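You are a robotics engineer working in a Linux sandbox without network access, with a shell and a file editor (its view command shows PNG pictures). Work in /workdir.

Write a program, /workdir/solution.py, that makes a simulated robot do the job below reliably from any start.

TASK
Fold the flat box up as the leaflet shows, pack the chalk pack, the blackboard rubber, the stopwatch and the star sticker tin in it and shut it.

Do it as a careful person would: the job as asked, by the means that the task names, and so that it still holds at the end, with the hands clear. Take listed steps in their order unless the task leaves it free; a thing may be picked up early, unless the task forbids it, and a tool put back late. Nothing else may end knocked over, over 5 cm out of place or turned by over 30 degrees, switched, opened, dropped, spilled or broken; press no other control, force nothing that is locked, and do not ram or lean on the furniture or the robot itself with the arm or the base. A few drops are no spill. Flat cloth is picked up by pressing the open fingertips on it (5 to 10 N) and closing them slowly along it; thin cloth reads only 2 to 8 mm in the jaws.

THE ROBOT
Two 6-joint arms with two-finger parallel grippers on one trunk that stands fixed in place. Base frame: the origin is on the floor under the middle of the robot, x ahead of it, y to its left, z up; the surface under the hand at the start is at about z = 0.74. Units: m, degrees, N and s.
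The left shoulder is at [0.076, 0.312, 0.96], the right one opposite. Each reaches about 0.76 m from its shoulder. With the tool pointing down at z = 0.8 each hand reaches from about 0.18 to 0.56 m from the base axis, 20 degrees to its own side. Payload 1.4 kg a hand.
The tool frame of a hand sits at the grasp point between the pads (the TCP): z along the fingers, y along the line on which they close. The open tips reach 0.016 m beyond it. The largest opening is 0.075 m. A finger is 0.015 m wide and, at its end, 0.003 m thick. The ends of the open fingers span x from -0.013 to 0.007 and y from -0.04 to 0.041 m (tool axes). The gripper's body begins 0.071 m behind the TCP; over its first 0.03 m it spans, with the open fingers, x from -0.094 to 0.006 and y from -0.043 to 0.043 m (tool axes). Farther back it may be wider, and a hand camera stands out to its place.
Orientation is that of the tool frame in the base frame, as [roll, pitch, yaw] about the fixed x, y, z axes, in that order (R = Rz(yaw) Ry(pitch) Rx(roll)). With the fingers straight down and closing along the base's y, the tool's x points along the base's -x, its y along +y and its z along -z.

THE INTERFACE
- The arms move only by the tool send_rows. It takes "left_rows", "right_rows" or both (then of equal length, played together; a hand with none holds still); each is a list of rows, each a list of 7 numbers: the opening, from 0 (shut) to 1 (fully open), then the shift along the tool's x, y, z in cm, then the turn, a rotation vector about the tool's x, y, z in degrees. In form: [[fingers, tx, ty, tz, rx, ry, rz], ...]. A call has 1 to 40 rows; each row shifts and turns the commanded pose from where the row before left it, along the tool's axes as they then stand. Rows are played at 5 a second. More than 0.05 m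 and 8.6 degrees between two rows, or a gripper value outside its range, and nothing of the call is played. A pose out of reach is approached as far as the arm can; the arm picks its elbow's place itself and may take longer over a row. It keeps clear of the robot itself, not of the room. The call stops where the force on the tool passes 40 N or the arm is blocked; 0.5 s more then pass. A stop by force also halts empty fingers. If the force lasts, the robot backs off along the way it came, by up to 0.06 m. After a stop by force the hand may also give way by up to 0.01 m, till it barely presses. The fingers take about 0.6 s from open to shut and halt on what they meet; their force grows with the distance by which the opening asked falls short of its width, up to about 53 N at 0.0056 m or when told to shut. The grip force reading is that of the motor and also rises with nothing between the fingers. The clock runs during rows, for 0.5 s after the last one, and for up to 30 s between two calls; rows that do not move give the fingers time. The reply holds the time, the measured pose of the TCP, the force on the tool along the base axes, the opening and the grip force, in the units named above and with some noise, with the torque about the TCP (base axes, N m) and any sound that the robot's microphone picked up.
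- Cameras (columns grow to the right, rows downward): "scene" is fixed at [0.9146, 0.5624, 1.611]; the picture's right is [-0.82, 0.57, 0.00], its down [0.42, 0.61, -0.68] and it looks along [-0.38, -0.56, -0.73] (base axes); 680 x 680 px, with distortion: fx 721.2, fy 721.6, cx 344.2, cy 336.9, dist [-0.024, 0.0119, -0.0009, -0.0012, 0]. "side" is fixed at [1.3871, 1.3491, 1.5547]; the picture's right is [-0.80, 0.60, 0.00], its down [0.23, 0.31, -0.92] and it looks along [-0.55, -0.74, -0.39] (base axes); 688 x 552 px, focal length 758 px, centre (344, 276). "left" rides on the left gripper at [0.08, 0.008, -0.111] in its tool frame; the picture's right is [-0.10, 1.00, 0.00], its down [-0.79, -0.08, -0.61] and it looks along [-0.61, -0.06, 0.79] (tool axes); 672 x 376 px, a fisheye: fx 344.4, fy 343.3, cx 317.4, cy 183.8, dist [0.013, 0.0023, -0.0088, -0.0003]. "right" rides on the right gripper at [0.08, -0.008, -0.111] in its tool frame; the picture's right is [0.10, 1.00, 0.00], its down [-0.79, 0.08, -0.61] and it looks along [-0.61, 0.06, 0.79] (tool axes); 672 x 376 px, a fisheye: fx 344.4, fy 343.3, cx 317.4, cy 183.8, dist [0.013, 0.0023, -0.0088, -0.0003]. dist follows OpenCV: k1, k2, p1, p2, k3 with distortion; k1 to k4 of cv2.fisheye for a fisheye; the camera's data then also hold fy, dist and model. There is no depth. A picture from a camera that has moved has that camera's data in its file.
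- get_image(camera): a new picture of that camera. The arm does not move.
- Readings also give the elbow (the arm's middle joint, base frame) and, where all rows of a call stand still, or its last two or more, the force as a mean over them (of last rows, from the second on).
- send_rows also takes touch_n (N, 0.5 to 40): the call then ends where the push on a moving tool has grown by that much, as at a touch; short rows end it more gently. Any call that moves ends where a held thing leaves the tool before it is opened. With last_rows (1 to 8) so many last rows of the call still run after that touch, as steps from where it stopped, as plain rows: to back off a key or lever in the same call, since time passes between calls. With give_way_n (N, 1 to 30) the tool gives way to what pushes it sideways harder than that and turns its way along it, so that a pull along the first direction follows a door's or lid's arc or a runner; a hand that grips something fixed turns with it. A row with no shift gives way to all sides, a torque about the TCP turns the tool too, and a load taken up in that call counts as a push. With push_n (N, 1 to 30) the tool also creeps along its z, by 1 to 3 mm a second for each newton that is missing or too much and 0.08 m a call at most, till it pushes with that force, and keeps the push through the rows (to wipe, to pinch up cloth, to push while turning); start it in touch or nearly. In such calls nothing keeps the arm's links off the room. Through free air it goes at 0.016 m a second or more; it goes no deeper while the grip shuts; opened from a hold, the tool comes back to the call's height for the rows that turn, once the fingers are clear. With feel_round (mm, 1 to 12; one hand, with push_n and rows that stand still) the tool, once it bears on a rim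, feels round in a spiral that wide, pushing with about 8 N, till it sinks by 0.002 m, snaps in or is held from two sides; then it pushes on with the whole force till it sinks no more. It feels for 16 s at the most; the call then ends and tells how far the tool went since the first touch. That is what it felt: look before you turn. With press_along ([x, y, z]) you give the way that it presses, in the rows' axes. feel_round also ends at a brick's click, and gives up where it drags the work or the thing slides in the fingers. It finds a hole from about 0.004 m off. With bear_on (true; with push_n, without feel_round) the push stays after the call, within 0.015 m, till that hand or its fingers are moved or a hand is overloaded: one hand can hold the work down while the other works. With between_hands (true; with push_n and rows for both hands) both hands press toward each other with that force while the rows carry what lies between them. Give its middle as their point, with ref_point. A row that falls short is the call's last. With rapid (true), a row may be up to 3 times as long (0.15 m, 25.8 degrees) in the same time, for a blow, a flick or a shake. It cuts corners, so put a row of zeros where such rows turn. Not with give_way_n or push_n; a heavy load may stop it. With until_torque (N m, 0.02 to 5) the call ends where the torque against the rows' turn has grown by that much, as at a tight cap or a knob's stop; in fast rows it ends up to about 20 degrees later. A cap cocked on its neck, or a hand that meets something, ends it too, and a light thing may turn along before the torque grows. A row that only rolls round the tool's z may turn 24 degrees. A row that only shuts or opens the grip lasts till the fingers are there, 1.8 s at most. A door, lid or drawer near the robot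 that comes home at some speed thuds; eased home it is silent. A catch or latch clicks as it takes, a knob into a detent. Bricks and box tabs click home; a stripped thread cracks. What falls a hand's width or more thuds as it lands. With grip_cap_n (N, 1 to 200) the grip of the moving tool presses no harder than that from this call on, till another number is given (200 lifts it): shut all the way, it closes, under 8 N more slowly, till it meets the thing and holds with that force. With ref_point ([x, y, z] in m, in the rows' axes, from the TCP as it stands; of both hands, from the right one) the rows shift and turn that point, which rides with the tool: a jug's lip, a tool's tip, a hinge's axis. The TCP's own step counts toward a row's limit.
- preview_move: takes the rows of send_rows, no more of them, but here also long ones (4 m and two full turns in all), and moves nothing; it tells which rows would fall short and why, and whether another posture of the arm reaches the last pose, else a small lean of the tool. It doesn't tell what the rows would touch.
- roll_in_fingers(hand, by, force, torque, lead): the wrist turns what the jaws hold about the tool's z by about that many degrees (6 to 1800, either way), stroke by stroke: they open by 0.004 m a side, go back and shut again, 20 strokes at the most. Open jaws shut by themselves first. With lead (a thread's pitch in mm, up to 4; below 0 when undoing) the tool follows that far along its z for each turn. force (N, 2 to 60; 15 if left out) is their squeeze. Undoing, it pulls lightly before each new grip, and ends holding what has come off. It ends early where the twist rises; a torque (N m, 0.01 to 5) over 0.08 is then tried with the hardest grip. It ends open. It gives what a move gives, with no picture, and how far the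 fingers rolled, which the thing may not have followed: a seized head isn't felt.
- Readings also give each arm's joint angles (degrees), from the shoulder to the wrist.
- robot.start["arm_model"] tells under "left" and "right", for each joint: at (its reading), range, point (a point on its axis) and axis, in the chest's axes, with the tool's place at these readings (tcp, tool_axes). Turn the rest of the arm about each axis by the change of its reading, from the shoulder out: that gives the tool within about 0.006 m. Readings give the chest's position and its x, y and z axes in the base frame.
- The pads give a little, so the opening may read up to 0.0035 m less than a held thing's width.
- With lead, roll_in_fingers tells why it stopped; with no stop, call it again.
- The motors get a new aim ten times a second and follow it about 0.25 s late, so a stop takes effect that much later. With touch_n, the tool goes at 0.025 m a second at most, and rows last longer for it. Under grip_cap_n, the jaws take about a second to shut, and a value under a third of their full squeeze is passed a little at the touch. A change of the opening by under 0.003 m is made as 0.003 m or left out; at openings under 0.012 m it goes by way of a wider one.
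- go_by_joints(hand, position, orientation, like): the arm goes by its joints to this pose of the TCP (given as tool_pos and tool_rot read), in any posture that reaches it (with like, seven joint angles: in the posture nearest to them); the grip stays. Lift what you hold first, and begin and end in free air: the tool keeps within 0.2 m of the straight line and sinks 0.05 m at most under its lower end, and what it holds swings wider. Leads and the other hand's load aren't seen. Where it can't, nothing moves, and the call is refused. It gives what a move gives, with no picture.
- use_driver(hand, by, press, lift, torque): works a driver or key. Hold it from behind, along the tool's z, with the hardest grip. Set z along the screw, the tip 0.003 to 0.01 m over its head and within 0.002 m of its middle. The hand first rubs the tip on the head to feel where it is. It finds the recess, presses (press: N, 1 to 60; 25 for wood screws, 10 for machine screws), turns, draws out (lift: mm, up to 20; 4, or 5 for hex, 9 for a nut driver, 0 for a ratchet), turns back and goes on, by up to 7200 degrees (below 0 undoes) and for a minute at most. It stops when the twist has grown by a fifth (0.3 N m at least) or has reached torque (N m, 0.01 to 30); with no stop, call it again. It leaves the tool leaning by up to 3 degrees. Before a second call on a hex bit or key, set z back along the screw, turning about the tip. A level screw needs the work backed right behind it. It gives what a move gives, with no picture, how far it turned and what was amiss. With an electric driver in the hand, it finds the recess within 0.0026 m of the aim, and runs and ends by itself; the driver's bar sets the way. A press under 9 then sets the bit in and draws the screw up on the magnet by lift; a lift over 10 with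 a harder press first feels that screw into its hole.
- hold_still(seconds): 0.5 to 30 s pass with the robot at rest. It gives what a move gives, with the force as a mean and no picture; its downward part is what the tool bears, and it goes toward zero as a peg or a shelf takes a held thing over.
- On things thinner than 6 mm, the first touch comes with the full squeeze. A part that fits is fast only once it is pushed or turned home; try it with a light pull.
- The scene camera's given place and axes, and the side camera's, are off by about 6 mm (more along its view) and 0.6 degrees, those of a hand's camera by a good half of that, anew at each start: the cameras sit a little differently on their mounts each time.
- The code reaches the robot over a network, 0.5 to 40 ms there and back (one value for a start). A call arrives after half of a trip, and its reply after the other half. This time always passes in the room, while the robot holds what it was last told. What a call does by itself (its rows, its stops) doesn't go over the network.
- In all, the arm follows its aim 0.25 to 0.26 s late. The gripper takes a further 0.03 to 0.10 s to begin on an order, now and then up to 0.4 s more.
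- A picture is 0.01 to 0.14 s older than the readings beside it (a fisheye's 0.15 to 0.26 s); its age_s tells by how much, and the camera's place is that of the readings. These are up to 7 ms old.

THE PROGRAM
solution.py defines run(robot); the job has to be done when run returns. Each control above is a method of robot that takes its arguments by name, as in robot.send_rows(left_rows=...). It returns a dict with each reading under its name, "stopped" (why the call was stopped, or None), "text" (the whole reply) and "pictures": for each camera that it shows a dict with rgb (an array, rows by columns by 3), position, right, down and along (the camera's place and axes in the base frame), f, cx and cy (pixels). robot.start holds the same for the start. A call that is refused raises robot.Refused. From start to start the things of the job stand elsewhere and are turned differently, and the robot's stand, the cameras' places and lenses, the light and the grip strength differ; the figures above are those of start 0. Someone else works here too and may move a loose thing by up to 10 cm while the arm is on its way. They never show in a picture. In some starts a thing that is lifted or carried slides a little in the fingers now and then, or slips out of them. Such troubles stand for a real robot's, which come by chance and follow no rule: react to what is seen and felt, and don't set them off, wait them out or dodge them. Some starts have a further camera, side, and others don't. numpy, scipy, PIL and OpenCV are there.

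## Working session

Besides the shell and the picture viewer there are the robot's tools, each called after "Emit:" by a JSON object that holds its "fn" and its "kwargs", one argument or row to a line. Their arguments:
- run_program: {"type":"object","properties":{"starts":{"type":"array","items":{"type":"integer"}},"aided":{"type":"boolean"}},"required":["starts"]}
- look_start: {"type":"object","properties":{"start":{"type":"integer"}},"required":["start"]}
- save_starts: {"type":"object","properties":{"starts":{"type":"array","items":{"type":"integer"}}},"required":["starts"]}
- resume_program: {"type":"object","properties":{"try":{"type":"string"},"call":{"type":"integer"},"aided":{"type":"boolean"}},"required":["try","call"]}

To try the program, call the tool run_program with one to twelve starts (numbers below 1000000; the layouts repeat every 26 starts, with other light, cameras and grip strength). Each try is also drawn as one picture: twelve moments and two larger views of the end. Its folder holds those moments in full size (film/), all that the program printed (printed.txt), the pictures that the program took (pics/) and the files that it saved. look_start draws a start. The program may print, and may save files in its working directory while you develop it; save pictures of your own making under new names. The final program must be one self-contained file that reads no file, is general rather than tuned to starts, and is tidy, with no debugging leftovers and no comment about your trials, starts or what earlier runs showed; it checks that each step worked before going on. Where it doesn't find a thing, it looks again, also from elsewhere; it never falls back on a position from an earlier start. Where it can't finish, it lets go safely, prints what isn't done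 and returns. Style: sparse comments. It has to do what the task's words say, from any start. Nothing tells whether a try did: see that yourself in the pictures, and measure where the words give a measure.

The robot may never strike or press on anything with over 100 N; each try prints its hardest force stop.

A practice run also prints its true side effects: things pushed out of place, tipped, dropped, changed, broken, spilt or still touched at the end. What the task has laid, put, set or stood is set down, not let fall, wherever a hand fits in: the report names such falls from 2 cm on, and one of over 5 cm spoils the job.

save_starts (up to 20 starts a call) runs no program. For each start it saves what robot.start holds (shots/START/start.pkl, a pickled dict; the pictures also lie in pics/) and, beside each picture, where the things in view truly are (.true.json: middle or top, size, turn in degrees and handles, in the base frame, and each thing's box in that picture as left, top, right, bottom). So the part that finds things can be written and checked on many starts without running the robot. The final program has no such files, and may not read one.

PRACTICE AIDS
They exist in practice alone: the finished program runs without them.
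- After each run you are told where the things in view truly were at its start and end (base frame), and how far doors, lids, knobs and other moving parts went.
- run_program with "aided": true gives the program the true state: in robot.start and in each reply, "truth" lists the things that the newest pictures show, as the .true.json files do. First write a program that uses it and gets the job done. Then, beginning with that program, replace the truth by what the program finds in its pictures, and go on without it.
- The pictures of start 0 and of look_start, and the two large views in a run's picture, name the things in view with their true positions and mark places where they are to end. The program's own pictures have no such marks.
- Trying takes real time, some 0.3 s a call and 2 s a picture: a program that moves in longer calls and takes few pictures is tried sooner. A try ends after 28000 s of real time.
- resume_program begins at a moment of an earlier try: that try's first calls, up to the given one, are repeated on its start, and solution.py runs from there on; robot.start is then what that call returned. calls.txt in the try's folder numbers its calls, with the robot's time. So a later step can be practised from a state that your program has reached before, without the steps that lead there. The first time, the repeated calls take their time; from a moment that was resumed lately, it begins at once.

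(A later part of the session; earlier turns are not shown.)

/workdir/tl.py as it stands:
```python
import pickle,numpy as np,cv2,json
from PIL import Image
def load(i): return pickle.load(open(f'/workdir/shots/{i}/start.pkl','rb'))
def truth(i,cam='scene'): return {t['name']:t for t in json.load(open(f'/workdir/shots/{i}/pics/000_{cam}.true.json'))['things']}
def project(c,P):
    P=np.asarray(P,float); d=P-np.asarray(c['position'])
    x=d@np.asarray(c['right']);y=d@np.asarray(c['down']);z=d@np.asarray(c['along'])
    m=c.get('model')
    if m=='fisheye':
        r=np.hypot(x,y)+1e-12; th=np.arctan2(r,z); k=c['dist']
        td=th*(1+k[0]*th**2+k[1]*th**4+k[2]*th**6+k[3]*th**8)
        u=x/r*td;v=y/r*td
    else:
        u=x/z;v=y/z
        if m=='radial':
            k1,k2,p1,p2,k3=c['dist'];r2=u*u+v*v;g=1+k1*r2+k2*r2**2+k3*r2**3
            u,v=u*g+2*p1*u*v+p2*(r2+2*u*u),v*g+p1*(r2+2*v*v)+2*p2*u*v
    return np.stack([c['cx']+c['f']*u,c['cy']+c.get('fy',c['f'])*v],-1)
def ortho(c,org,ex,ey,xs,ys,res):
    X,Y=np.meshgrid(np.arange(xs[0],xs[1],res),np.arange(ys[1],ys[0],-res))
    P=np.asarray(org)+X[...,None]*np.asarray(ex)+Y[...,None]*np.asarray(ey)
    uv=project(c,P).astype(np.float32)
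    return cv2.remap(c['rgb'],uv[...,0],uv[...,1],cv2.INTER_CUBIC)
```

```bash
cd /workdir; cat steps.py; echo ------; cat e10.py; echo -----; cat mock.py; cat show.py
```

```text
def hold(b,arm,p,R,N=24):
    return [b.A((p[0],p[1],12),R),b.A((p[0],p[1],3),R),b.A((p[0],p[1],3),R,F=(0,0,-N))]
def unhold(arm,h=.09):
    a=arm.aim.but(force=np.zeros(3));return [a,a.but(Z*.012),a.but(Z*h)]
def push(b,hinge,out,L,th,R0,F,h=13,lean=None):
    lean=np.clip(65-th,-10,40) if lean is None else lean
    t,m=np.radians(th),np.radians(max(th,90-lean))
    u=lambda a:out*np.cos(a)+Z*np.sin(a);v=lambda a:-out*np.sin(a)+Z*np.cos(a)
    return b.A(np.array(hinge)+L*u(t)-h*u(m)-4.5*v(m),turn(np.cross(Z,out),lean)@R0,0,F*v(t))
def finger_points():
    h=np.arange(0,60,2.)
    t=np.interp(h,[0,20,30,50,70],[2.3,5.5,10,22,28]);x=-5-h*np.interp(h,[0,70],[.9,1.28])
    return np.concatenate([np.c_[xx+0*h,s*t,-h] for xx in(6,x) for s in(-1,1)])
FP=finger_points()
def touch(b,p,n,R,up,room,F):
    """tip near p (on the flap's middle plane); n = push direction; the flap reaches `room` further along up"""
    P=FP@R.T;ok=P@up<room+.5
    return b.A(p-n*((P[ok]@n).max()+1.5),R,0,F*n)
def ear(b,s,sy,ths,ph,R,F,r=33,depth=14):
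    t,f=np.radians(ths),np.radians(ph);u=np.array([s*np.cos(t),0,np.sin(t)]);v=np.array([-s*np.sin(t),0,np.cos(t)])
    e=Y*sy*np.cos(f)+v*np.sin(f);n=-Y*sy*np.sin(f)+v*np.cos(f)
    return touch(b,np.array([s*101.5,sy*83.2,1.4])+u*(48-depth)+e*r,n,R,u,depth,F)
def pick_holder(b,arm,sweep,spots,boxes,N=12):
    c=[b.box.aim((*p,3),attitude(cam,l,t),force=-N*Z) for p in spots for cam in range(0,360,30) for l,t in [(0,0)]+[(l,t) for l in(15,30,42) for t in range(0,360,45)]]
    S=Sweep(arm,c);i=np.where(S.room>.008)[0];c=[c[j] for j in i];S=Sweep(arm,c)
    m=np.minimum(S.room+.005,np.minimum(S.gap_to(sweep),Sweep(arm,[a.but(.06*Z,force=0*Z) for a in c]).gap_to(sweep))-.005)
    for x in boxes: m=np.minimum(m,S.gap_from(x))
    lean=np.array([np.degrees(np.arccos(-a.R[2,2])) for a in c])
    j=np.argmax(np.minimum(m,.03)-lean*.0003);return c[j].but(force=0*Z),m[j]
def press(a,N=24): return [a.but(.012*Z),a,a.but(force=-N*Z)]
def ear_plans(b,k,top):
    now=b.box.angles[k]
    s=1 if 'right' in k else -1;sy=1 if 'back' in k else -1;side=k.split()[0]+' side';out=[]
    for arm in(b.right,b.left):
      for flip in(1,-1):
        for f0 in(now,now+15,now+30):
          for ths in(90,):
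            Rg=np.column_stack([flip*sy*Y,np.cross(-s*X,flip*sy*Y),-s*X])
            f=lambda ph,w=0,Rg=Rg,ths=ths,flip=flip:b.box.folded({side:ths,k:ph}).aim((s*133,sy*(83.2+(44 if flip>0 else 30)),MID),Rg,w,name=k)
            S=Sweep(arm,[f(f0,55).but(.04*Z)]+[f(a) for a in np.linspace(f0,top,6)])
            out.append((min(S.room.min(),.02)-(f0-now)*.0002-(90-ths)*.0002,arm,f,f0,S,(arm.name,flip,f0,ths,round(S.room.min()*1000))))
    return sorted(out,key=lambda x:-x[0])

def fold_ear(b,k,goal=135):
    best=[]
    for top in(goal,110):
      for sc,P,f,f0,S,info in ear_plans(b,k,top)[:4]:
        if sc<0 or f0>top-30: continue
        H=b.left if P is b.right else b.right
        h,m=pick_holder(b,H,S,[(x,y) for x in(-65,0,65) for y in((-165,-115,-45,45,112,170,240) if b.box.angles["front"]<10 else(-50,-10,30))],[b.box.folded({k:a}) for a in(0,45,90,135)])
        best.append((min(sc,m-.01)-(goal-top)*.0004,P,H,f,f0,top,h,info,m))
    _,P,H,f,f0,top,h,info,m=max(best,key=lambda x:x[0])
    print(k,info,top,I(b.box.local(h.p)),round(m*1000))
    travel(b,{P:f(f0,55).but(.04*Z),H:h.but(.06*Z)},[b.box])
    b.move({H:press(h,10),P:[f(f0,55)]},step=.012)
    P.move(*[f(f0,w) for w in(40,25,10,0,0,0)])
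    P.move(*[f(a) for a in np.linspace(f0,top,15)]);b.st('top',P,H)
    b.wait(25 if top>130 else 0)
    P.move(*[f(a) for a in np.linspace(top,top*.57,9)],*[f(top*.57,w) for w in (10,20,30,30,30)])
    b.move({P:unhold(P,.06),H:unhold(H)});b.box=b.box.folded({k:top*.57});b.locate();b.st('off')
    if top<130: fold_ear(b,k,goal)
def yz(b,y,z,a,w,finger,cam,F=(0,0),g=None):
    """finger: -1 front one, +1 back one; its pad tip at (y,z); a: wrist leans to the front"""
    cam,x,t=cam;R=turn(X,a)@attitude(cam,t,180);sd=finger*np.sign(R[1,1])
    return b.box.aim((x,y,z),R,w if g is None else g,(0,*F),at=TIP+Y*sd*w/2000)
def front_plan(b,cam):
    c=lambda d:np.cos(np.radians(d));s=lambda d:np.sin(np.radians(d))
    def arc(th,a,S,d=0):
        r=104-d;return yz(b,-86.5-r*c(th)-1.5*s(th),1.4+r*s(th)-1.5*c(th),-a,40,-1,cam,(S*c(th)+3*s(th)*(S>0),-S*s(th)+3*c(th)*(S>0)))
    P={}
    P['down']=[yz(b,-198,z,3,40,-1,cam) for z in(60,10,0)]+[yz(b,-198,0,3,40,-1,cam,(0,-3))]
    P['butt']=[yz(b,y,0,2,40,-1,cam,(S,-4)) for y,S in((-196,2),(-194,4),(-192,8),(-191,11))]
    P['lift']=[arc(th,min(th*.7,20),11) for th in(4,12,21,30,38,45)]
    P['lower']=[arc(th,min(th*.7,20),S) for th,S in((36,9),(28,7),(22,3))]+[arc(20,5,0,-12)]
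    P['hook']=[yz(b,-215,30,15,0,1,cam),yz(b,-210,12,35,0,1,cam),yz(b,-200,4,38,0,1,cam),yz(b,-178,4,38,0,1,cam)]
    def up(th):
        a=np.interp(th,[10,50,90],[28,28,20]);m=max(th,90-a);w=np.interp(th,[30,70],[0,62])
        return yz(b,-86.5-104*c(th)+16*c(m)-4*s(m),1.4+104*s(th)-16*s(m)-4*c(m),a,w,1,(cam[0],np.interp(th,[45,90],[cam[1],-30]),np.interp(th,[45,90],[cam[2],0])),(3*s(th),3*c(th)))
    P['up']=[up(t) for t in range(15,91,5)]
    cam=(cam[0],-30,0)
    def over(p):
        r=36;y=-86.5+6.8*s(p/2)+r*s(p)-4*c(p);z=50.6+6.8*c(p/2)+r*c(p)+2*s(p)
        a=np.interp(p,[0,90,140,180],[20,20,6,0]);w=min(62,(y+89)/c(a)+np.interp(p,[60,100],[25,0])) if p>60 else 62
        F=np.interp(p,[0,30,100,180],[4,7,7,0])
        return yz(b,y,z,a,w,1,cam,(F*max(c(p),0),-F*s(p)))
    P['over']=[over(p) for p in range(10,91,10)];P['over2']=[over(p) for p in range(100,141,10)]
    P['in']=[over(p) for p in range(150,181,10)];e=P['in'][-1];P['pinch']=[e.but(width=0)]*4
    P['off']=[yz(b,-83,20,0,30,0,cam)]*3+[yz(b,-83,90,0,30,0,cam)]
    return P
def fold_front(b):
    L,R=b.left,b.right;best=[]
    for cam in[(c,x,t) for c in(0,180) for x in(-25,-87) for t in(0,15,30)]:
        P=front_plan(b,cam);S=Sweep(L,sum(P.values(),[]));best.append((min(S.room.min(),.015)-cam[2]*.0003,P))
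    P=max(best,key=lambda x:x[0])[1];S=Sweep(L,sum(P.values(),[])[::3])
    h,m=pick_holder(b,R,S,[(x,y) for x in(-30,0,30,65) for y in(0,25,50)],[b.box]);print(I(b.box.local(h.p)),round(m*1000))
    travel(b,{L:P['down'][0],R:h.but(.06*Z)},[b.box])
    b.move({R:press(h,18),L:P['down']},step=.012);b.st('down',L,R)
    for k in list(P)[1:]:
        L.move(*P[k],step=.02,degrees=8);b.st(k,L)
        print(*[l for l in b.reply['text'].split('\n') if 'click' in l or 'sound' in l],end='')
    R.move(*unhold(R))
def about(aim,p,axis,deg):
    Q=turn(axis,deg);return aim.but(p=p+Q@(aim.p-p),R=Q@aim.R)
def crease_front(b,top=50):
    L,R=b.left,b.right;box=b.box;c=[];piv=box.point((0,-86.5,MID));ax=box.R@X
    for cam in(-90,90):
        for lean in(0,15,25):
          for y in(20,50):
            g=box.aim((101.5,y,26),attitude(cam,lean,90));path=[about(g,piv,ax,a) for a in np.linspace(0,top,11)];S=Sweep(R,[g.but(.06*Z,width=.04)]+path[::2])
            if S.room.min()<.005: continue
            h,m=pick_holder(b,L,S,[(x,-116) for x in(-50,-20,10)],[box],20);c.append((min(m,S.room.min()),g,path,h,(cam,lean,y)))
    m,g,path,h,info=max(c,key=lambda x:x[0]);print(info,round(m*1000),I(box.local(h.p)))
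    travel(b,{R:g.but(.06*Z,width=.04),L:h.but(.06*Z)},[box])
    b.move({L:press(h,20),R:[g.but(width=.04)]},step=.012);R.move(*[g.but(width=w) for w in(.03,.015,0,0,0)]);b.st('grip',L,R)
    R.move(*path);b.st('tipped',L,R);R.move(*path[:3:-1]);L.move(*unhold(L)[:1],h.but(.02*Z),h.but(.07*Z-.04*box.R@Y));R.move(*path[3::-1]);b.st('back',R)
    R.move(*[g.but(width=w) for w in(.01,.02,.03,.03)],g.but(.06*Z,width=.03));b.locate();b.st('free')
def fold_front(b):
    L,R=b.left,b.right;best=[];t0=b.box.angles['front'] or 24
    for cam in[(c,x,t) for c in(0,180) for x in(-30,-60) for t in(0,15)]:
        P=front_plan(b,cam);P['up']=[a for a,t in zip(P['up'],range(15,91,5)) if t>t0-5];s=P['up'][0].but(force=0*Z)
        P=dict(down=[s.but(b.box.R@[0,-.025,.05]),s.but(b.box.R@[0,-.025,0])],**{k:P[k] for k in('up','over','over2','in','pinch','off')})
        S=Sweep(L,sum(P.values(),[]));best.append((min(S.room.min(),.015)-cam[2]*.0003,P,cam))
    m,P,cam=max(best,key=lambda x:x[0]);S=Sweep(L,sum(P.values(),[])[::3]);print(cam,m)
    h,m=pick_holder(b,R,S,[(x,y) for x in(-30,0,30,65) for y in(0,25,50)],[b.box]);print(I(b.box.local(h.p)),round(m*1000))
    travel(b,{L:P['down'][0],R:h.but(.06*Z)},[b.box])
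    bear(b,R,h,20);L.move(*P['down']);b.st('down',L,R)
    for k in list(P)[1:]:
        if k in('pinch','off'): L.relax();L.move(*P[k])
        else: L.follow(*P[k],stride=3 if k=='up' else 2,degrees=8)
        b.st(k,L)
        print(*[l for l in b.reply['text'].split('\n') if 'click' in l or 'sound' in l],end='')
    R.move(*unhold(R));b.st('done')
def bear(b,arm,spot,N):
    arm.move(spot.but(.012*Z),spot,spot.but(force=-5*Z),step=.012)
    f0=arm.read('ft_force')
    here=spot.but(p=arm.tip(spot.at))
    ok=arm.move(here.but(force=-5*Z),here.but(force=-N*Z))
    print('bear',ok,I(1000*(here.p-spot.p)),I(f0),I(arm.read('ft_force')))
def side_plan(b,k,cam,y,top,lean0=10):
    s=1 if 'right' in k else -1;th0=b.box.angles[k]
    def at(th,gap=0,F=0):
        t=np.radians(th);u=np.array([s*np.cos(t),0,np.sin(t)]);v=np.array([-s*np.sin(t),0,np.cos(t)])
        lean=np.interp(th,[30,75,110],[35,lean0,0]);R=turn(Y,s*lean)@attitude(cam)
        off=np.interp(th,[90,120,150],[5,3.5,2.5])
        return b.box.aim(np.array([s*101.5,y,MID])+np.interp(th,[90,130],[36,40])*u-(off+gap)*v,R,0,F*v)
    return at,[at(th0,15).but(.05*Z),at(th0,15)]+[at(t) for t in np.arange(th0,top+1,10)]
def overfold(b,k,top=152,F=22):
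    best=[]
    for P in(b.left,b.right):
        for cam in(90,-90):
            for y in(-45,0,45):
                at,path=side_plan(b,k,cam,y,top);S=Sweep(P,path)
                if S.room.min()<.005: continue
                H=b.left if P is b.right else b.right
                h,m=pick_holder(b,H,S,[(x,y) for x in(-80,-40,0,40,80) for y in(-165,-115,-50,50,112,170)],[b.box.folded({k:a}) for a in(80,120,150)],20)
                best.append((min(m,S.room.min()+.01,.03)-abs(y)*1e-4,P,H,at,path,h,(P.name,cam,y)))
    m,P,H,at,path,h,info=max(best,key=lambda x:x[0]);print(k,info,round(m*1000),I(b.box.local(h.p)))
    travel(b,{P:path[0],H:h.but(.06*Z)},[b.box]);bear(b,H,h,20);P.move(path[1])
    th0=b.box.angles[k]
    P.move(*[at(t,0,np.interp(t,[th0,135],[0,7])) for t in np.linspace(th0,135,8)]);b.st('135',P)
    for f in(10,13,F):
        P.move(at(top,0,f));b.wait(1);b.st(str(f),P)
    b.wait(10);b.st('held',P);b.wait(20);b.st('held',P)
    P.move(*[at(t) for t in np.linspace(top,90,7)],at(90,12),at(90,12).but(.05*Z));H.move(*unhold(H));b.locate();b.st('off')
def snd(b): return [l for l in b.reply['text'].split('\n') if 'click' in l or 'sound' in l or 'heard' in l]
def moved(aim,old,new):
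    Q=new.R@old.R.T;return aim.but(p=new.origin+Q@(aim.p-old.origin),R=Q@aim.R)
def raise_back(b,top=65):
    L,R=b.left,b.right;box=b.box;g=L.aim.but(force=0*Z)
    up=about(g,box.point((0,-86.5,0)),box.R@X,8).but(.03*Z);best=[]
    angles=[(a,0) for a in(10,25,40,55,70,85)]+[(90,a) for a in np.linspace(10,top,5)]
    for cam in(0,90,180,270):
      for y,tw,ln in[(y,tw,ln) for y in(200,240) for tw in(0,25) for ln in(35,45)]:
        R0=attitude(cam+tw,ln,tw)
        def at(a,l,F=0,R0=R0,y=y):
            f=box.folded({'back':a,'lid':l});t=a+l
            return Aim(f.point((np.interp(t,[10,80],[120,105]),y,np.interp(t,[10,80],[-12,-5])),'lid'),box.R@R0,0,F*f.frame('lid')[0]@Z)
        under=box.aim((120,y,7),R0);path=[under]+[at(a,l,np.interp(a+l,[20,80,110],[1.5,2,3])) for a,l in angles]
        S=Sweep(R,path);m=min(S.room.min(),S.gap_to(Sweep(L,[g,up])).min()-.01)
        m=min(m,min((box.folded({'back':a,'lid':l}).distance(S.balls[i+1,20:])-RADII[20:]).min() for i,(a,l) in enumerate(angles))+.005)
        best.append((m,path,at,(cam,y,tw,ln,I(1000*np.array([S.room.min(),S.gap_to(Sweep(L,[g,up])).min()])))))
    m,path,at,info=max(best,key=lambda x:x[0]);print(info,round(m*1000))
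    out=path[0].but(box.R@X*.04);travel(b,{R:out.but(.07*Z)},[box]);R.move(out)
    L.move(up);b.st('lifted',L);R.move(path[0]);L.move(g,g.but(force=-12*Z));b.st('set',L,R)
    R.move(*path[1:7]);b.st('back',R);R.move(*path[7:]);b.wait(5);b.st('lid',L,R)
    R.move(at(90,top/2,1.5),at(70,top/2,1),at(50,top/2),at(40,top/2-5),at(40,top/2-5).but(box.R@X*.05+.04*Z));b.st('off',L,R)
def carry(b,arm,origin,yaw):
    g=arm.aim.but(force=0*Z);old=b.box
    boxes=[Box(old.origin+(np.array(origin)-old.origin)*t,old.yaw+(yaw-old.yaw)*t,old.angles) for t in np.linspace(0,1,6)]
    arm.move(g,*[moved(g,old,x).but(.004*Z) for x in boxes],moved(g,old,boxes[-1]).but(force=-8*Z));b.locate();b.st('carried',arm)
def face_grip(k,p,e,t,flip):
    out=PANELS[k][1];z=-(out*np.sin(np.radians(t))+e*np.cos(np.radians(t)));y=flip*Z
    return np.array([*p,MID]),np.column_stack([np.cross(y,z),y,z])
BODY=[5,6,7,8,9]+list(range(15,35))
def lid_plan(b,P,k,T,cands,lids):
    best=[];a0=b.box.angles
    for c in cands:
      for dl in lids:
        pp,Rg=face_grip(k,*c)
        def state(a,dl=dl): return b.box.folded({k:a,'back':a0['back']+dl*.5*a/T,'lid':a0['lid']+dl*.5*a/T})
        def f(a,w=0,pp=pp,Rg=Rg,state=state): return state(a).aim(pp,Rg,w,name=k)
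        A=np.linspace(0,T,6);pre=f(0,60);pre=pre.but(-.04*pre.R[:,2]);S=Sweep(P,[f(a) for a in A]+[pre])
        m=min(S.room.min(),min((state(a).distance(S.balls[i,BODY],skip=(k,))-RADII[BODY]).min() for i,a in enumerate(A))+.004)
        best.append((min(m,.02)-abs(dl)*5e-5,f,pre,S,(c[0],c[2:],dl,round(m*1000))))
    return max(best,key=lambda x:x[0])
def fold_lid_flap(b,P,k,tops,wait=20):
    sx=-1 if 'left' in k else 1;H=b.left if P is b.right else b.right
    c=[((x,316),X,t,f) for x in(-20,20) for t in(45,60,75,90,105) for f in(1,-1)] if k=='tuck' else[((sx*116,y),Y,t,f) for y in(235,255) for t in(40,50,60,70,90) for f in(1,-1)]
    for T in tops:
        m,f,pre,S,info=lid_plan(b,P,k,T,c,(-30,-45,-60) if k=='tuck' else(0,-25))
        if m>.003: break
    h,mh=pick_holder(b,H,S,[(x,y) for x in(-60,0,60) for y in(-50,-10,30)],[b.box]);print(k,T,info,I(b.box.local(h.p)),round(mh*1000))
    travel(b,{P:pre,H:h.but(.07*Z)},[b.box]);bear(b,H,h,12)
    P.move(f(0,60),step=.012);P.move(*[f(0,w) for w in(45,30,15,0,0,0)]);b.st('grip',P)
    P.move(*[f(a) for a in np.linspace(0,T,16)]);b.st('top',P,H);b.wait(wait);r=T*.57
    e=f(r,40);e.p=b.box.folded({k:r}).aim(*[b.box.local(f(0).p,k),np.eye(3)],name=k).p;e.R=b.box.folded({k:r}).frame(k)[0]@b.box.frame(k)[0].T@f(0).R
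    P.move(*[f(a) for a in np.linspace(T,r,5)],e.but(width=0),*[e.but(width=w) for w in(.01,.025,.04,.04)],e.but(-.04*e.R[:,2]))
    H.move(*unhold(H));b.box=b.box.folded({k:r});b.locate();b.st('off')
def crease_back(b,top=80):
    L,R=b.left,b.right;box=b.box;c=[];piv=box.point((0,86.5,MID));ax=-box.R@X
    for T in(top,top-10,top-20):
      for cam in(-90,90):
        for lean in(25,33,40,47):
< truncated lines 225-275 >
...:,2]))
    let_go(b,H);b.box=b.box.folded({k:r});b.pic('scene');b.locate();b.st('off')
def lid_plan(b,P,k,T,cands,lids,other=None):
    best=[];a0=b.box.angles
    for c in cands:
      for dl in lids:
        pp,Rg=face_grip(k,*c)
        def state(a,dl=dl): return b.box.folded({k:a,'back':a0['back']+dl*.7*a/T,'lid':a0['lid']+dl*.3*a/T})
        def f(a,w=0,pp=pp,Rg=Rg,state=state): return state(a).aim(pp,Rg,w,name=k)
        A=np.linspace(0,T,6);pre=f(0,50);pre=pre.but(-.035*pre.R[:,2]);end=b.box.folded({k:T*.58}).aim(pp,Rg,0,name=k);S=Sweep(P,[f(a) for a in A]+[pre,end,end.but(-.035*end.R[:,2],width=.04)])
        m=min(S.room.min(),min((state(a).distance(S.balls[i,BODY],skip=(k,))-RADII[BODY]).min() for i,a in enumerate(A))+.004)
        if other is not None and m>0: m=min(m,S.gap_to(other).min()-.012)
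        best.append((min(m,.02)-abs(dl)*5e-5,f,pre,end,S,(c[0],c[2:],dl,round(m*1000))))
    return max(best,key=lambda x:x[0])
def fold_lid_flap(b,P,k,tops,wait=20,keep=False):
    sx=-1 if 'left' in k else 1;H=b.left if P is b.right else b.right
    c=[((x,318),X,t,f) for x in(-20,20) for t in(30,45,60,75,90,105) for f in(1,-1)] if k=='tuck' else[((sx*117,y),Y,t,f) for y in(225,250) for t in(40,55,70,90) for f in(1,-1)]
    for T in tops:
        m,f,pre,e,S,info=lid_plan(b,P,k,T,c,(-20,0,20) if k=='tuck' else(0,20,40),Sweep(H,[H.aim]) if keep else None)
        if m>.003: break
    print(k,T,info)
    if keep: travel(b,{P:pre},[b.box])
    else:
        h,mh=pick_wall(b,H,S);print(I(b.box.local(h.p)),round(mh*1000))
        travel(b,{P:pre,H:h.but(-.05*h.R[:,2])},[b.box]);H.move(h,*[h.but(width=w) for w in(.03,.02,.01,0,0,0)],h.but(width=0,force=-6*Z))
    P.move(f(0,50),step=.012);P.move(*[f(0,w) for w in(35,20,10,0,0,0)]);b.st('grip',P)
    P.move(*[f(a) for a in np.linspace(0,T,16)]);b.st('top',P,H);b.wait(wait);r=T*.58
    P.move(*[f(a) for a in np.linspace(T,r,5)],e,*[e.but(width=w) for w in(.01,.025,.04,.04)],e.but(-.035*e.R[:,2],width=.04))
    b.box=b.box.folded({k:r});b.pic('scene');b.locate();b.st('off')
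def lid_pusher(b,cam,x=20,leans=(20,0,-5)):
    box=b.box;B=box.angles['back'];l0=box.angles['lid']
    def state(t): return box.folded({'back':min(90,t-l0),'lid':max(l0,t-90)})
    def at(t,gap=0,F=0):
        f=state(t);lean=np.interp(t,[46,90,120],leans);R=box.R@attitude(cam,lean,-90);A=f.frame('lid')[0]
        d=R[:,2] if t<90+lean else -A[:,1]
        n=-A[:,2] if t>=90+lean else unit(np.cross(d,-box.R@X))
        if n@A[:,2]>0: n=-n
        return Aim(f.point((x,299,0),'lid')+np.interp(t,[110,170],[.022,.055])*d+n*(np.interp(t,[90,140],[5.5,1])+gap)*MM,R,0,-F*n)
    return at,B+l0
def close_lid(b,P,H):
    best=[]
    for cam in range(0,360,90):
        at,t0=lid_pusher(b,cam);S=Sweep(P,[at(t0,15).but(.04*Z)]+[at(t) for t in np.linspace(t0,180,8)])
        best.append((min(S.room.min(),Sweep(P,[at(118)]).gap_to(Sweep(H,[H.aim]))[0]-.01),cam,at))
    m,cam,at=max(best,key=lambda x:x[0]);print(cam,round(m*1000))
    travel(b,{P:at(t0,15).but(.04*Z)},[b.box]);P.move(at(t0,15),*[at(t,0,1.5) for t in np.linspace(t0,70,4)]);b.st('70',P);b.pic('scene')
    for t in(80,90,100,110,118): P.move(at(t,0,1.5));b.st(str(t),P)
    g=H.aim.but(force=0*Z);H.move(g,*[g.but(width=x) for x in(.012,.02,.02)],g.but(.04*Z,width=.02),g.but(.08*Z+b.box.R@[-.1,-.02,0],width=0));b.st('free',P)
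    return at

FRONT=('front','top','inner','left front ear','right front ear')
def pick_wall(b,H,S):
    c=[b.box.aim((x,-83,24),attitude(cam,l,0),40) for x in(-75,-50,-25,0,25,50,75) for cam in(0,180) for l in(-35,-20,0,20,35)]
    W=Sweep(H,c);m=np.min([W.room+.005,W.gap_to(S)-.008,Sweep(H,[a.but(-.05*a.R[:,2]) for a in c]).gap_to(S)-.008,W.gap_from(b.box,skip=FRONT)+.008],0)
    j=np.argmax(m);return c[j],m[j]
def pick_wall(b,H,S):
    c=[b.box.aim((x,-83,24),attitude(cam,l,0),40) for x in(-75,-50,-25,0,25,50,75) for cam in(0,180) for l in(-35,-20,0,20,35)]
    W=Sweep(H,c);own=W.gap_from(b.box,skip=FRONT);m=np.min([W.room+.005,W.gap_to(S)-.008,Sweep(H,[a.but(-.05*a.R[:,2]) for a in c]).gap_to(S)-.008,np.where(own<.006,-1,own)],0)
    j=np.argmax(m);return c[j],m[j]
def lid_state(box,t):
    l0=box.angles['lid'];return box.folded({'back':min(89,t-l0),'lid':max(l0,t-89)})
def tuck_driver(b,cam,x=25):
    box=b.box
    def at(t,gap=0,F=0,r=12,tuck=None,lean=None):
        f=lid_state(box,t).folded({'tuck':tuck or box.angles['tuck']+F});lean=np.interp(t,[46,90,130,160],[15,5,5,25]) if lean is None else lean
        A=f.frame('lid')[0];tip=f.point((x,298.5+r,-1.5-gap),'tuck');rad=unit(box.point((x,86.5,np.interp(t,[70,100],[0,50])))-tip)
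        return Aim(tip,box.R@attitude(cam,lean,-90),0,F*(rad+.3*A[:,2]))
    return at
def close_lid(b,P,H):
    best=[];t0=b.box.angles['back']+b.box.angles['lid']
    for cam in range(0,360,90):
        at=tuck_driver(b,cam);S=Sweep(P,[at(t0,15).but(.04*Z)]+[at(t,0,6) for t in np.linspace(t0,160,8)])
        best.append((min(S.room.min(),Sweep(P,[at(112)]).gap_to(Sweep(H,[H.aim]))[0]-.01,Sweep(P,[at(t0,15)]).gap_from(b.box)[0]),cam,at))
    m,cam,at=max(best,key=lambda x:x[0]);print(cam,round(m*1000))
    travel(b,{P:at(t0,15).but(.04*Z)},[b.box]);P.move(at(t0,15),at(t0),at(t0+8,0,1.5),at(t0+16,0,3),at(t0+24,0,4));b.st('70',P);b.pic('scene')
    for t in(80,90,100,112): P.move(at(t,0,np.interp(t,[70,100],[4,6])));b.st(str(t),P)
    g=H.aim.but(force=0*Z);H.move(g,*[g.but(width=x) for x in(.012,.02,.02)],g.but(.04*Z,width=.02),g.but(.08*Z+b.box.R@[-.1,-.02,0],width=0));b.st('free',P)
    return at
def close_lid(b,P,H):
    best=[];t0=b.box.angles['back']+b.box.angles['lid']
    for cam in(0,180):
        at=tuck_driver(b,cam,50);S=Sweep(P,[at(t0,15).but(.04*Z)]+[at(t,0,6) for t in np.linspace(t0,160,8)])
        best.append((min(S.room.min(),Sweep(P,[at(92,0,6)]).gap_to(Sweep(H,[H.aim]))[0]-.01),cam,at))
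    m,cam,at=max(best,key=lambda x:x[0]);print(cam,round(m*1000))
    travel(b,{P:at(t0,15).but(.04*Z)},[b.box]);P.move(at(t0,15),at(t0),at(t0+8,0,1.5),at(t0+16,0,3),at(t0+24,0,4),at(80,0,5),at(92,0,6));b.pic('scene');b.st('92',P)
    g=H.aim.but(force=0*Z);H.move(g,*[g.but(width=x) for x in(.012,.02,.02)],g.but(.04*Z,width=.02));travel(b,{H:parking(H)[1]},[lid_state(b.box,92)]);b.st('free',P)
    return at
def clamp_aim(box,s,t,wing,F,cam,back,gap=0,along=100,out=20):
    k='right wing' if s>0 else 'left wing';f=lid_state(box,t).folded({k:wing});n=-f.frame(k)[0][:,2];A=f.frame('lid')[0]
    z=box.R@unit(np.array([-s*np.tan(np.radians(out)),np.tan(np.radians(back)),-1]))
    x=unit(np.cross(n,z));x*=np.sign(x@box.R@Y)*cam
    tip=f.point((s*(97.5+15),136.1+along,-2.5-gap),k)
    drive=A[:,2]*np.interp(t,[50,90,130],[0,1,1.7])-A[:,1]*np.interp(t,[50,75,120,135],[0,2,2,1.2])
    return Aim(tip,np.column_stack([x,np.cross(z,x),z]),0,(-n*F+drive)*(F>0))
def clamp_plan(b,box):
    t0=box.angles['back']+box.angles['lid'];plan={}
    for arm,s in((b.left,-1),(b.right,1)):
        best=[];w0=box.angles['right wing' if s>0 else 'left wing']
        for cam in(1,-1):
          for out in(20,30):
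            for b0,b1 in[(b0,b1) for b0 in(0,15,30,42) for b1 in(0,10,20) if b1<=b0]:
                at=lambda t,wing,F,gap=0,cam=cam,b0=b0,b1=b1,s=s,out=out:clamp_aim(box,s,t,wing,F,cam,np.interp(t,[t0,140],[b0,b1]),gap,out=out)
                S=Sweep(arm,[at(t0,w0,0,25)]+[at(t,92,10) for t in np.linspace(t0,158,6)])
                best.append((min(S.room.min(),.02)-(b0+b1+out)*5e-5,at,(arm.name,cam,out,b0,b1,round(1000*S.room.min()))))
        plan[arm]=max(best,key=lambda x:x[0])
    return plan
def clamp_lid(b):
    L,R=b.left,b.right;box=b.box;t0=box.angles['back']+box.angles['lid'];plan=clamp_plan(b,box);print([p[2] for p in plan.values()])
    at={a:p[1] for a,p in plan.items()};w0={L:box.angles['left wing'],R:box.angles['right wing']}
    travel(b,{a:at[a](t0,w0[a],0,25) for a in at},[box])
    b.move({a:[at[a](t0,w0[a],0,6),at[a](t0,w0[a],0),at[a](t0,80,4),at[a](t0,88,8),at[a](t0,90,10)] for a in at},step=.03);b.st('clamp',L,R)
    for T in([60,70,80],[90,100,110],[118,126],[134],[142],[150],[158]):
        b.move({a:[at[a](t,np.interp(t,[110,126],[90,96]),np.interp(t,[110,126,142,158],[10,12,12,9])) for t in T] for a in at},step=.04);b.st(str(T[-1]),L,R)
    b.pic('scene')
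    b.move({a:[at[a](158,90,0),at[a](158,90,0,20),at[a](158,90,0,20).but(.06*Z)] for a in at});b.st('off');b.wait(5);b.pic('scene');b.st('later')
class Block:
    def __init__(s,centre,yaw,size): s.centre,s.yaw,s.size=np.array(centre,float),yaw,np.array(size,float);s.R=turn(Z,yaw)
    def distance(s,p): return np.linalg.norm(np.maximum(np.abs((p-s.centre)@s.R)-s.size/2,0),axis=-1)
SLOTS={'star sticker tin':(56,36),'stopwatch':(54,-28),'blackboard rubber':(-37,37),'chalk pack':(-37,-30)}
def pack_item(b,name,things):
    L=b.left;it=things[name];box=b.box;round_=name in('star sticker tin',);w=it.size[1] if name!='stopwatch' else .05;c=[]
    e0=it.yaw+(90 if name=='stopwatch' else 0);others=[o for k,o in things.items() if k!=name]
    for de in(range(0,360,30) if round_ else(0,180) if name!='stopwatch' else(-30,0,30,150,180,210)):
      for lam in(-15,0,10,20,28):
        for sg in(0,-8,8,-14,14):
          for pc in(0,180):
            bottom=it.centre-Z*it.size[2]/2;h=.006+abs(sg)*.0003
            pick=Aim(bottom+h*Z,turn(heading(e0+de),sg)@attitude(e0+de,lam,e0+de),w+.016)
            put=box.aim((*SLOTS[name],3.5+1000*h),attitude(pc,lam,pc),1000*w+7)
            c.append((pick,put,abs(sg)*4e-4+abs(lam)*5e-5,(de,lam,sg,pc)))
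    A=Sweep(L,[x[0] for x in c]);B=Sweep(L,[x[1] for x in c]);U=Sweep(L,[x[0].but(.07*Z) for x in c]);V=Sweep(L,[x[1].but(.07*Z) for x in c])
    m=np.min([A.room,B.room,U.room,V.room,B.gap_from(box)+.006]+[S.gap_from(o)+.006 for o in others for S in(A,B)],0)
    j=np.argmax(np.minimum(m,.012)-[x[2] for x in c]);pick,put=c[j][:2];print(name,c[j][3],round(1000*m[j]),round(1000*B.gap_from(box)[j]))
    travel(b,{L:pick.but(.07*Z)},[box]);L.move(pick.but(.02*Z),pick,pick,step=.015)
    L.move(*[pick.but(width=0)]*8,grip_cap_n=12);b.st('grip',L);print(L.read('gripper_force'))
    up=put.but(.062*Z,width=0);L.move(pick.but(.04*Z,width=0),pick.but(.065*Z,width=0),up,step=.03,degrees=8);L.move(put.but(.01*Z,width=0),put.but(width=0),put.but(width=0),step=.015);b.st('put',L)
    L.move(put,put,put,put.but(.07*Z),step=.015)
    things[name]=Block(box.point((*SLOTS[name],3+500*it.size[2])),box.yaw,(max(it.size[:2]),w,it.size[2]))
def precrease(b,top=133):
    L,R=b.left,b.right;best=[]
    for cam in(0,180):
        at,t0=lid_pusher(b,cam,50,(25,0,-5));S=Sweep(R,[at(t0,15).but(.04*Z)]+[at(t) for t in np.linspace(t0,top,6)])
        best.append((min(S.room.min(),S.gap_to(Sweep(L,[L.aim])).min()-.01),cam,at))
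    m,cam,at=max(best,key=lambda x:x[0]);print(cam,round(m*1000))
    travel(b,{R:at(t0,15).but(.04*Z)},[b.box]);R.move(at(t0,15),*[at(t,0,2) for t in np.linspace(t0,top,12)]);b.pic('scene');b.st('top',R);b.wait(25)
    R.move(*[at(t,0,1) for t in np.linspace(top,80,8)],at(70),at(65,10),at(65,10).but(.05*Z));b.pic('scene');b.locate();b.st('off')
------
def run(robot):
    b=Dev(robot,14,473,'050_start14');L,R=b.left,b.right;A=b.A
    try:
        b.box=b.box.folded({'left side':90,'right side':90,'front':90,'top':81,'inner':99,**{k:89 for k in PANELS if 'ear' in k},'back':34,'lid':13,'right wing':74,'left wing':66,'tuck':71})
        if mock(robot):
            L.jump(b.box.aim((-34,-83,22),attitude(180),0));L.aim.width=0;R.jump(parking(R)[1])
        let_go(b,L);take_front(b,L,-55,180,35);b.st('held',L)
        precrease(b);let_go(b,L)
        if mock(robot): b.box=b.box.folded({'back':52,'lid':26})
        travel(b,{R:parking(R)[0]},[b.box]);b.pic('scene');b.locate();b.st('free')
        things={k:Block(b.truth[k]['centre'],b.truth[k]['yaw'],b.truth[k]['size']) for k in SLOTS}
        for k in SLOTS: pack_item(b,k,things)
        L.move(L.aim,grip_cap_n=200);travel(b,{L:parking(L)[1]},[b.box]);b.pic('scene');b.locate();b.st('packed');print([I(b.inbox(np.array(b.truth[k]['centre']))) for k in SLOTS if k in b.truth])
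    finally: b.dump()
-----
import sys,runpy,pickle,numpy as np,os,json,glob
from tl import load,truth
from core import *
import core
def rpy(a): return Rotation.from_euler('xyz',a,degrees=True).as_matrix()
class Mock:
    class Refused(Exception): pass
    def __init__(s,n,pose=None):
        s.start=load(n);t={}
        for c in('side','left','right','scene'): t.update(truth(n,c))
        if pose:
            t['flat box']['centre']=[pose[0],pose[1],.741];t['flat box']['yaw']=pose[2];t.pop('flat box back wall',0)
        s.start['truth']=list(t.values());s.st={}
        for h in('left','right'): s.st[h]=[np.array(s.start[h+'_tool_pos']),rpy(s.start[h+'_tool_rot']),1]
        s.t=0
    def reply(s):
        r=dict(s.start);r['time_s']=s.t
        for h,(p,R,g) in s.st.items():
            r[h+'_tool_pos']=p.tolist();r[h+'_tool_rot']=Rotation.from_matrix(R).as_euler('xyz',degrees=True).tolist();r[h+'_grip_width']=g*.075
        return r
    def chk(s,h,seq):
        m=[inverse(1 if h=='left' else -1,p,R) for p,R in seq];i=np.argmin([x[1] for x in m])
        if m[i][1]<0: print('  REACH',h,'row',i,'/',len(m),seq[i][0].round(3),np.degrees(m[i][0]).round(),m[i][1].round())
    def send_rows(s,**kw):
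        for h in s.st:
            seq=[]
            for row in kw.get(h+'_rows',[]):
                p,R,g=s.st[h];row=np.array(row)
                assert np.linalg.norm(row[1:4])<=5 and np.linalg.norm(row[4:])<=8.6,row
                p=p+R@row[1:4]/100;R=R@spin(np.radians(row[4:]));s.st[h]=[p,R,row[0]];seq.append((p,R))
            if seq: s.chk(h,seq);n=len(seq)
        s.t+=.2*n+.5
        return s.reply()
    def go_by_joints(s,hand,position,orientation,**kw):
        s.st[hand][:2]=np.array(position),rpy(orientation);s.chk(hand,[s.st[hand][:2]]);return s.reply()
    def hold_still(s,seconds): s.t+=seconds;return s.reply()
    def preview_move(s,**kw): return dict(text='',stopped=None)
    def get_image(s,camera): return dict(pictures=s.start['pictures'],truth=s.start['truth'])
if __name__=='__main__':
    import builtins;pr=builtins.print
    m=Mock(int(sys.argv[1]),list(map(float,sys.argv[2:])));g=runpy.run_path('solution.py');f=g['run'];os.makedirs('/tmp/mock',exist_ok=True);os.chdir('/tmp/mock')
    if 'Dev' in g:
        def st(s,tag='',*a): pr(tag,end='; ')
        g['Dev'].st=st
    f(m);print('MOCK END',m.t)
import sys,pickle,glob,cv2,numpy as np
run=sorted(glob.glob('runs/*'))[-1] if len(sys.argv)<2 or sys.argv[1]=='-' else glob.glob(f'runs/{sys.argv[1]}*')[0]
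fs=sorted(glob.glob(run+'/film/*.png'));idx=[int(a) for a in sys.argv[2:]] or range(len(fs))
ims=[]
for i in idx:
    im=cv2.imread(fs[i])[40:340,170:490].copy();cv2.putText(im,fs[i].split('/')[-1][:-4],(3,14),0,.45,(0,255,255),1);ims.append(im)
n=3 if len(ims)>4 else 2
while len(ims)%n: ims.append(0*ims[0])
cv2.imwrite('v/a.png',np.vstack([np.hstack(ims[i:i+n]) for i in range(0,len(ims),n)]));print([f.split('/')[-1] for f in fs])
```

```bash
cd /workdir; sed -n 222,278p steps.py; cat core.py plan.py devbot.py steps.py e10.py > solution.py
```

```text
    for T in(top,top-10,top-20):
      for cam in(-90,90):
        for lean in(25,33,40,47):
            g=box.aim((101.5,66 if cam<0 else 70,22),attitude(cam,lean,-90));path=[about(g,piv,ax,a) for a in np.linspace(0,T,15)];pre=g.but(-.045*g.R[:,2],width=.035)
            S=Sweep(R,[pre]+path[::2]);m=min(S.room.min(),Sweep(R,[g]).gap_from(box,BEHIND_FINGERS)[0]+.003)
            c.append((min(m,.01)-(top-T)*.0005,g,pre,path,T,(cam,lean,T,round(m*1000))))
    m,g,pre,path,T,info=max(c,key=lambda x:x[0]);print(info)
    travel(b,{R:pre},[box]);R.move(g.but(width=.035),step=.012);R.move(*[g.but(width=w) for w in(.025,.012,0,0,0)]);b.st('grip',R)
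    F=lambda a:np.interp(a,[0,15],[4,11])*(box.R@[0,.25*np.interp(a,[30,60],[1,0]),-1])
    P=[p.but(force=F(a)) for p,a in zip(path,np.linspace(0,T,15))]
    for i in(0,5,10): R.move(*P[i:i+5]);b.st('tip',R)
    b.wait(10);R.move(*[p.but(force=-4*Z) for p in path[::-1]],g);b.st('back',R)
    return g
def take_front(b,H,x=-20,cam=180,lean=0):
    g=b.box.aim((x,-83,22),attitude(cam,lean,180),40);travel(b,{H:g.but(-.05*g.R[:,2])},[b.box]);H.move(g,*[g.but(width=w) for w in(.03,.02,.01,0,0,0)],g.but(width=0,force=-6*Z))
def let_go(b,H,w=.03):
    g=H.aim.but(force=0*Z);H.move(g,*[g.but(width=x) for x in(.012,.02,w,w)],g.but(-.06*g.R[:,2],width=w))
def refold_ear(b,P,k,top=154):
    sc,_,f,f0,S,info=[x for x in ear_plans(b,k,top) if x[1] is P][0];print(k,info)
    travel(b,{P:f(f0,45).but(.04*Z)},[b.box]);P.move(f(f0,45),step=.012)
    P.move(*[f(f0,w) for w in(35,25,10,0,0,0)]);P.move(*[f(a).but(force=-8*Z) for a in np.linspace(f0,top,12)]);b.st('top',P);b.wait(25);b.st('top',P)
    P.move(*[f(a).but(force=-8*Z) for a in np.linspace(top,top*.58,9)]);let_go(b,P);b.box=b.box.folded({k:top*.58});b.locate();b.st('off')
def crease_lid(b,top):
    L,R=b.left,b.right;box=b.box;B=box.angles['back'];best=[];angles=np.linspace(0,90-B+top,12);state=lambda l:box.folded({'back':min(90,B+l),'lid':max(0,B+l-90)})
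    for cam in(0,90,180,270):
      for y,tw,ln in[(y,tw,ln) for y in(210,240) for tw in(0,25,50) for ln in(25,35,45)]:
        R0=attitude(cam+tw,ln,tw)
        def at(l,gap=0,x=None,R0=R0,y=y):
            f=state(l);t=B+l
            return Aim(f.point((x or np.interp(t,[10,80],[120,105]),y,np.interp(t,[10,80],[-14,-5])-gap),'lid'),box.R@R0,0)
        path=[at(0,12,165),at(0,12)]+[at(l) for l in angles]
        S=Sweep(R,path);m=min(S.room.min(),S.gap_to(Sweep(L,[L.aim])).min()-.01)
        m=min(m,min((state(l).distance(S.balls[i+2,20:])-RADII[20:]).min() for i,l in enumerate(angles))+.005)
        best.append((m,path,at,(cam,y,tw,ln)))
    m,path,at,info=max(best,key=lambda x:x[0]);print(info,round(m*1000))
    travel(b,{R:path[0].but(.03*Z)},[box]);R.move(*path);b.wait(10);b.st('lid',R)
    R.move(*[at(l) for l in np.linspace(angles[-1],85-B,5)],at(75-B,5),at(75-B,5,165));b.pic('scene');b.locate();b.st('off')
def pick_wall(b,H,S):
    c=[b.box.aim((x,-83,24),attitude(cam,l,0),40) for x in(-70,-35,0,35,70) for cam in(0,180) for l in(-35,-20,0,20,35)]
    c+=[b.box.aim((s*101.5,y,24),attitude(cam,l,90),40) for s in(-1,1) for y in(-50,0) for cam in(90,-90) for l in(-35,-20,0)]
    W=Sweep(H,c);m=np.min([W.room+.005,W.gap_to(S)-.008,Sweep(H,[a.but(-.05*a.R[:,2]) for a in c]).gap_to(S)-.008,W.gap_from(b.box,BEHIND_FINGERS)+.012],0)
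    j=np.argmax(m);return c[j],m[j]
def fold_lid_flap(b,P,k,tops,wait=20):
    sx=-1 if 'left' in k else 1;H=b.left if P is b.right else b.right
    c=[((x,316),X,t,f) for x in(-20,20) for t in(45,60,75,90,105) for f in(1,-1)] if k=='tuck' else[((sx*116,y),Y,t,f) for y in(235,255) for t in(40,50,60,70,90) for f in(1,-1)]
    for T in tops:
        m,f,pre,S,info=lid_plan(b,P,k,T,c,(-30,-45,-60) if k=='tuck' else(0,-25,20))
        if m>.003: break
    h,mh=pick_wall(b,H,S);print(k,T,info,I(b.box.local(h.p)),round(mh*1000))
    travel(b,{P:pre,H:h.but(-.05*h.R[:,2])},[b.box]);H.move(h,*[h.but(width=w) for w in(.03,.02,.01,0,0,0)],h.but(width=0,force=-6*Z))
    P.move(f(0,60),step=.012);P.move(*[f(0,w) for w in(45,30,15,0,0,0)]);b.st('grip',P)
    P.move(*[f(a) for a in np.linspace(0,T,16)]);b.st('top',P,H);b.wait(wait);r=T*.57
    e=f(r,40);e.p=b.box.folded({k:r}).aim(*[b.box.local(f(0).p,k),np.eye(3)],name=k).p;e.R=b.box.folded({k:r}).frame(k)[0]@b.box.frame(k)[0].T@f(0).R
    P.move(*[f(a) for a in np.linspace(T,r,5)],e.but(width=0),*[e.but(width=w) for w in(.01,.025,.04,.04)],e.but(-.04*e.R[:,2]))
    let_go(b,H);b.box=b.box.folded({k:r});b.pic('scene');b.locate();b.st('off')
def lid_plan(b,P,k,T,cands,lids,other=None):
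    best=[];a0=b.box.angles
```

Emit:
{"fn": "resume_program", "kwargs": {
  "try": "050_start14",
  "call": 473,
  "aided": true
}}

```text
start 14: the program ran to its end; ended at 1242 s after 83 calls; force stops 0; side effects: none; picture: runs/051_start14/film.png
truly, at the start (base frame, m): flat box middle [0.364, -0.112, 0.741], turned -132.0 degrees; chalk pack middle [0.488, 0.113, 0.754], turned 51.0 degrees; flat box inside top [0.366, -0.113, 0.743], turned -132.0 degrees; blackboard rubber middle [0.558, 0.051, 0.754], turned 44.0 degrees; stopwatch middle [0.563, 0.197, 0.753], turned 58.0 degrees; star sticker tin middle [0.633, 0.132, 0.753], turned 33.0 degrees; flat box front wall middle [0.282, -0.038, 0.741], turned to -0.0 degrees (shut 90.0, open 0.0); flat box right side middle [0.28, -0.206, 0.741], turned to 0.0 degrees (shut 90.0, open 0.0); flat box wall top middle [0.261, -0.019, 0.741], turned to -0.0 degrees (shut 90.0, open 0.0); flat box left front ear middle [0.365, 0.057, 0.741], turned to -0.0 degrees (shut 90.0, open 0.0); flat box right front ear middle [0.196, -0.131, 0.741], turned to -0.0 degrees (shut 90.0, open 0.0); flat box inner wall middle [0.241, -0.001, 0.741], turned to -0.0 degrees (shut 90.0, open 0.0); flat box back wall middle [0.447, -0.187, 0.741], turned to -0.0 degrees (shut 90.0, open 0.0); flat box left side middle [0.449, -0.018, 0.741], turned to 0.0 degrees (shut 90.0, open 0.0); flat box right back ear middle [0.362, -0.28, 0.741], turned to 0.0 degrees (shut 90.0, open 0.0); desk things tray middle [0.558, 0.119, 0.746], turned 48.0 degrees
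truly, at the end (base frame, m): flat box middle [0.087, -0.188, 0.741], turned -84.0 degrees; chalk pack middle [0.299, -0.061, 0.75], turned 84.0 degrees; flat box inside top [0.089, -0.188, 0.743], turned -84.0 degrees; blackboard rubber middle [0.366, -0.068, 0.75], turned 87.0 degrees; stopwatch middle [0.292, -0.15, 0.749], turned 25.0 degrees; star sticker tin middle [0.356, -0.162, 0.749], turned -39.0 degrees; flat box right lid wing middle [0.236, -0.275, 0.861], turned to 74.2 degrees (shut 90.0, open 0.0); flat box lid flap middle [0.259, -0.17, 0.939], turned to 70.8 degrees (shut 90.0, open 0.0); flat box lid middle [0.241, -0.172, 0.851], turned to 20.5 degrees (shut 90.0, open 0.0); flat box right back ear middle [0.178, -0.253, 0.766], turned to 90.0 degrees (shut 90.0, open 0.0); desk things tray middle [0.558, 0.119, 0.746], turned 48.0 degrees; flat box right side middle [0.098, -0.289, 0.766], turned to 89.8 degrees (shut 90.0, open 0.0); flat box back wall middle [0.191, -0.177, 0.759], turned to 45.5 degrees (shut 90.0, open 0.0); flat box left lid wing middle [0.216, -0.069, 0.861], turned to 66.3 degrees (shut 90.0, open 0.0); flat box left back ear middle [0.163, -0.106, 0.766], turned to 90.0 degrees (shut 90.0, open 0.0); flat box wall top middle [0.004, -0.196, 0.791], turned to 82.8 degrees (shut 90.0, open 0.0)
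truly, parts that move: flat box front wall turns from 90 (shut) to 0 (open) degrees: -0 at the start, -0 to 90.4 on the way, 89.5 at the end; flat box right side turns from 90 (shut) to 0 (open) degrees: 0 at the start, 0 to 89.8 on the way, 89.8 at the end; flat box wall top turns from 90 (shut) to 0 (open) degrees: -0 at the start, -0 to 83.1 on the way, 82.8 at the end; flat box left front ear turns from 90 (shut) to 0 (open) degrees: -0 at the start, -0 to 89.9 on the way, 89.6 at the end; flat box right front ear turns from 90 (shut) to 0 (open) degrees: -0 at the start, -0 to 89.9 on the way, 89.6 at the end; flat box inner wall turns from 90 (shut) to 0 (open) degrees: -0 at the start, -0 to 97.6 on the way, 96.3 at the end; flat box back wall turns from 90 (shut) to 0 (open) degrees: -0 at the start, -0 to 63.9 on the way, 45.5 at the end; flat box left side turns from 90 (shut) to 0 (open) degrees: 0 at the start, 0 to 90.2 on the way, 90.2 at the end
held #479 t1110 box(1,2,1) -1 t0 Ls=90 Rs=90 LF=90 RF=90 LB=90 RB=90 F=90 T=83 I=98 Rw=74 |l (-56,-82,20) e(-1,1,-2) F(-3,0,8) w9
180 11
top #486 t1121 box(1,2,1) -1 t0 Ls=90 LF=90 RF=90 F=90 T=83 I=98 lid=41 tuck=71 Lw=66 Rw=74 |r (53,4,149) e(3,2,2) F(0,5,4) w0
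off #490 t1151 box(0,0,1) 0 t0 Ls=90 LF=90 RF=90 LB=90 F=90 T=83 I=98 lid=20 tuck=71 Rw=74
free #495 t1157 box(0,0,1) -0 t0 Ls=90 Rs=90 LF=90 RF=90 LB=90 F=90 T=83 I=96 B=46 Lw=66
star sticker tin (120, 28, 0, 180) 7 1
grip #503 t1170 box(0,0,1) -0 t0 Ls=90 Rs=90 RF=90 LB=90 RB=90 B=46 lid=20 Lw=66 Rw=74 |l (-270,281,6) e(-1,-1,-4) F(2,5,1) w48
16.1
  box moved 505 (107,-125,1) (56,37,70) (322,48,190)
put #507 t1176 box(106,-127,1) -0 t0 Ls=90 Rs=90 LF=90 LB=90 RB=90 B=63 lid=25 tuck=71 Lw=66 Rw=74 |l (55,36,11) e(-1,0,2) F(0,1,2) w48
  box moved 509 (105,-140,1) (54,35,74) (322,47,189)
stopwatch (-30, 10, 0, 180) 9 3
  box moved 511 (81,-187,1) (-72,-82,188) (322,47,189)
grip #517 t1189 box(81,-187,1) 28 t0 Rs=90 RF=90 RB=90 T=83 I=96 B=45 lid=20 tuck=71 Rw=74 |l (-328,205,8) e(-1,-1,-2) F(0,-6,1) w49
8.7
  box moved 519 (100,-204,2) (53,-26,68) (322,47,189)
  box moved 521 (99,-210,1) (52,-28,7) (322,47,189)
put #521 t1195 box(99,-210,1) 15 t0 Ls=90 Rs=90 LB=90 RB=90 I=96 B=59 lid=24 tuck=71 Lw=66 Rw=74 |l (52,-28,7) e(-2,0,-3) F(0,0,0) w49
  box moved 523 (101,-223,1) (54,-26,80) (322,47,189)
blackboard rubber (0, 0, -8, 180) 12 10
grip #531 t1210 box(101,-223,1) 10 t0 Rs=90 RF=90 RB=90 B=46 lid=21 tuck=71 Lw=66 Rw=74 |l (-181,213,8) e(0,-3,-4) F(0,0,2) w43
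14.9
put #535 t1214 box(101,-223,1) 10 t0 Ls=90 Rs=90 LB=90 RB=90 B=46 lid=21 tuck=71 Lw=66 Rw=74 |l (-38,35,11) e(-1,-2,0) F(1,1,1) w42
chalk pack (0, 10, 0, 180) 9 3
grip #545 t1230 box(101,-223,1) 10 t0 Rs=90 RF=90 LB=90 RB=90 B=46 lid=21 tuck=71 Lw=66 Rw=74 |l (-238,138,8) e(-2,-2,-2) F(0,-1,1) w48
8.3
put #549 t1234 box(104,-226,1) 10 t0 Ls=90 Rs=90 LF=90 LB=90 RB=90 B=46 lid=21 tuck=71 Lw=66 Rw=74 |l (-39,-31,9) e(-2,-1,-1) F(-1,0,1) w48
packed #556 t1242 box(0,0,1) 0 t0 Rs=90 RF=90 LB=90 RB=90 B=46 lid=20 tuck=71 Lw=66 Rw=74
['(2,270,9)', '(-16,208,9)', '(-90,290,10)', '(-104,224,10)']
```

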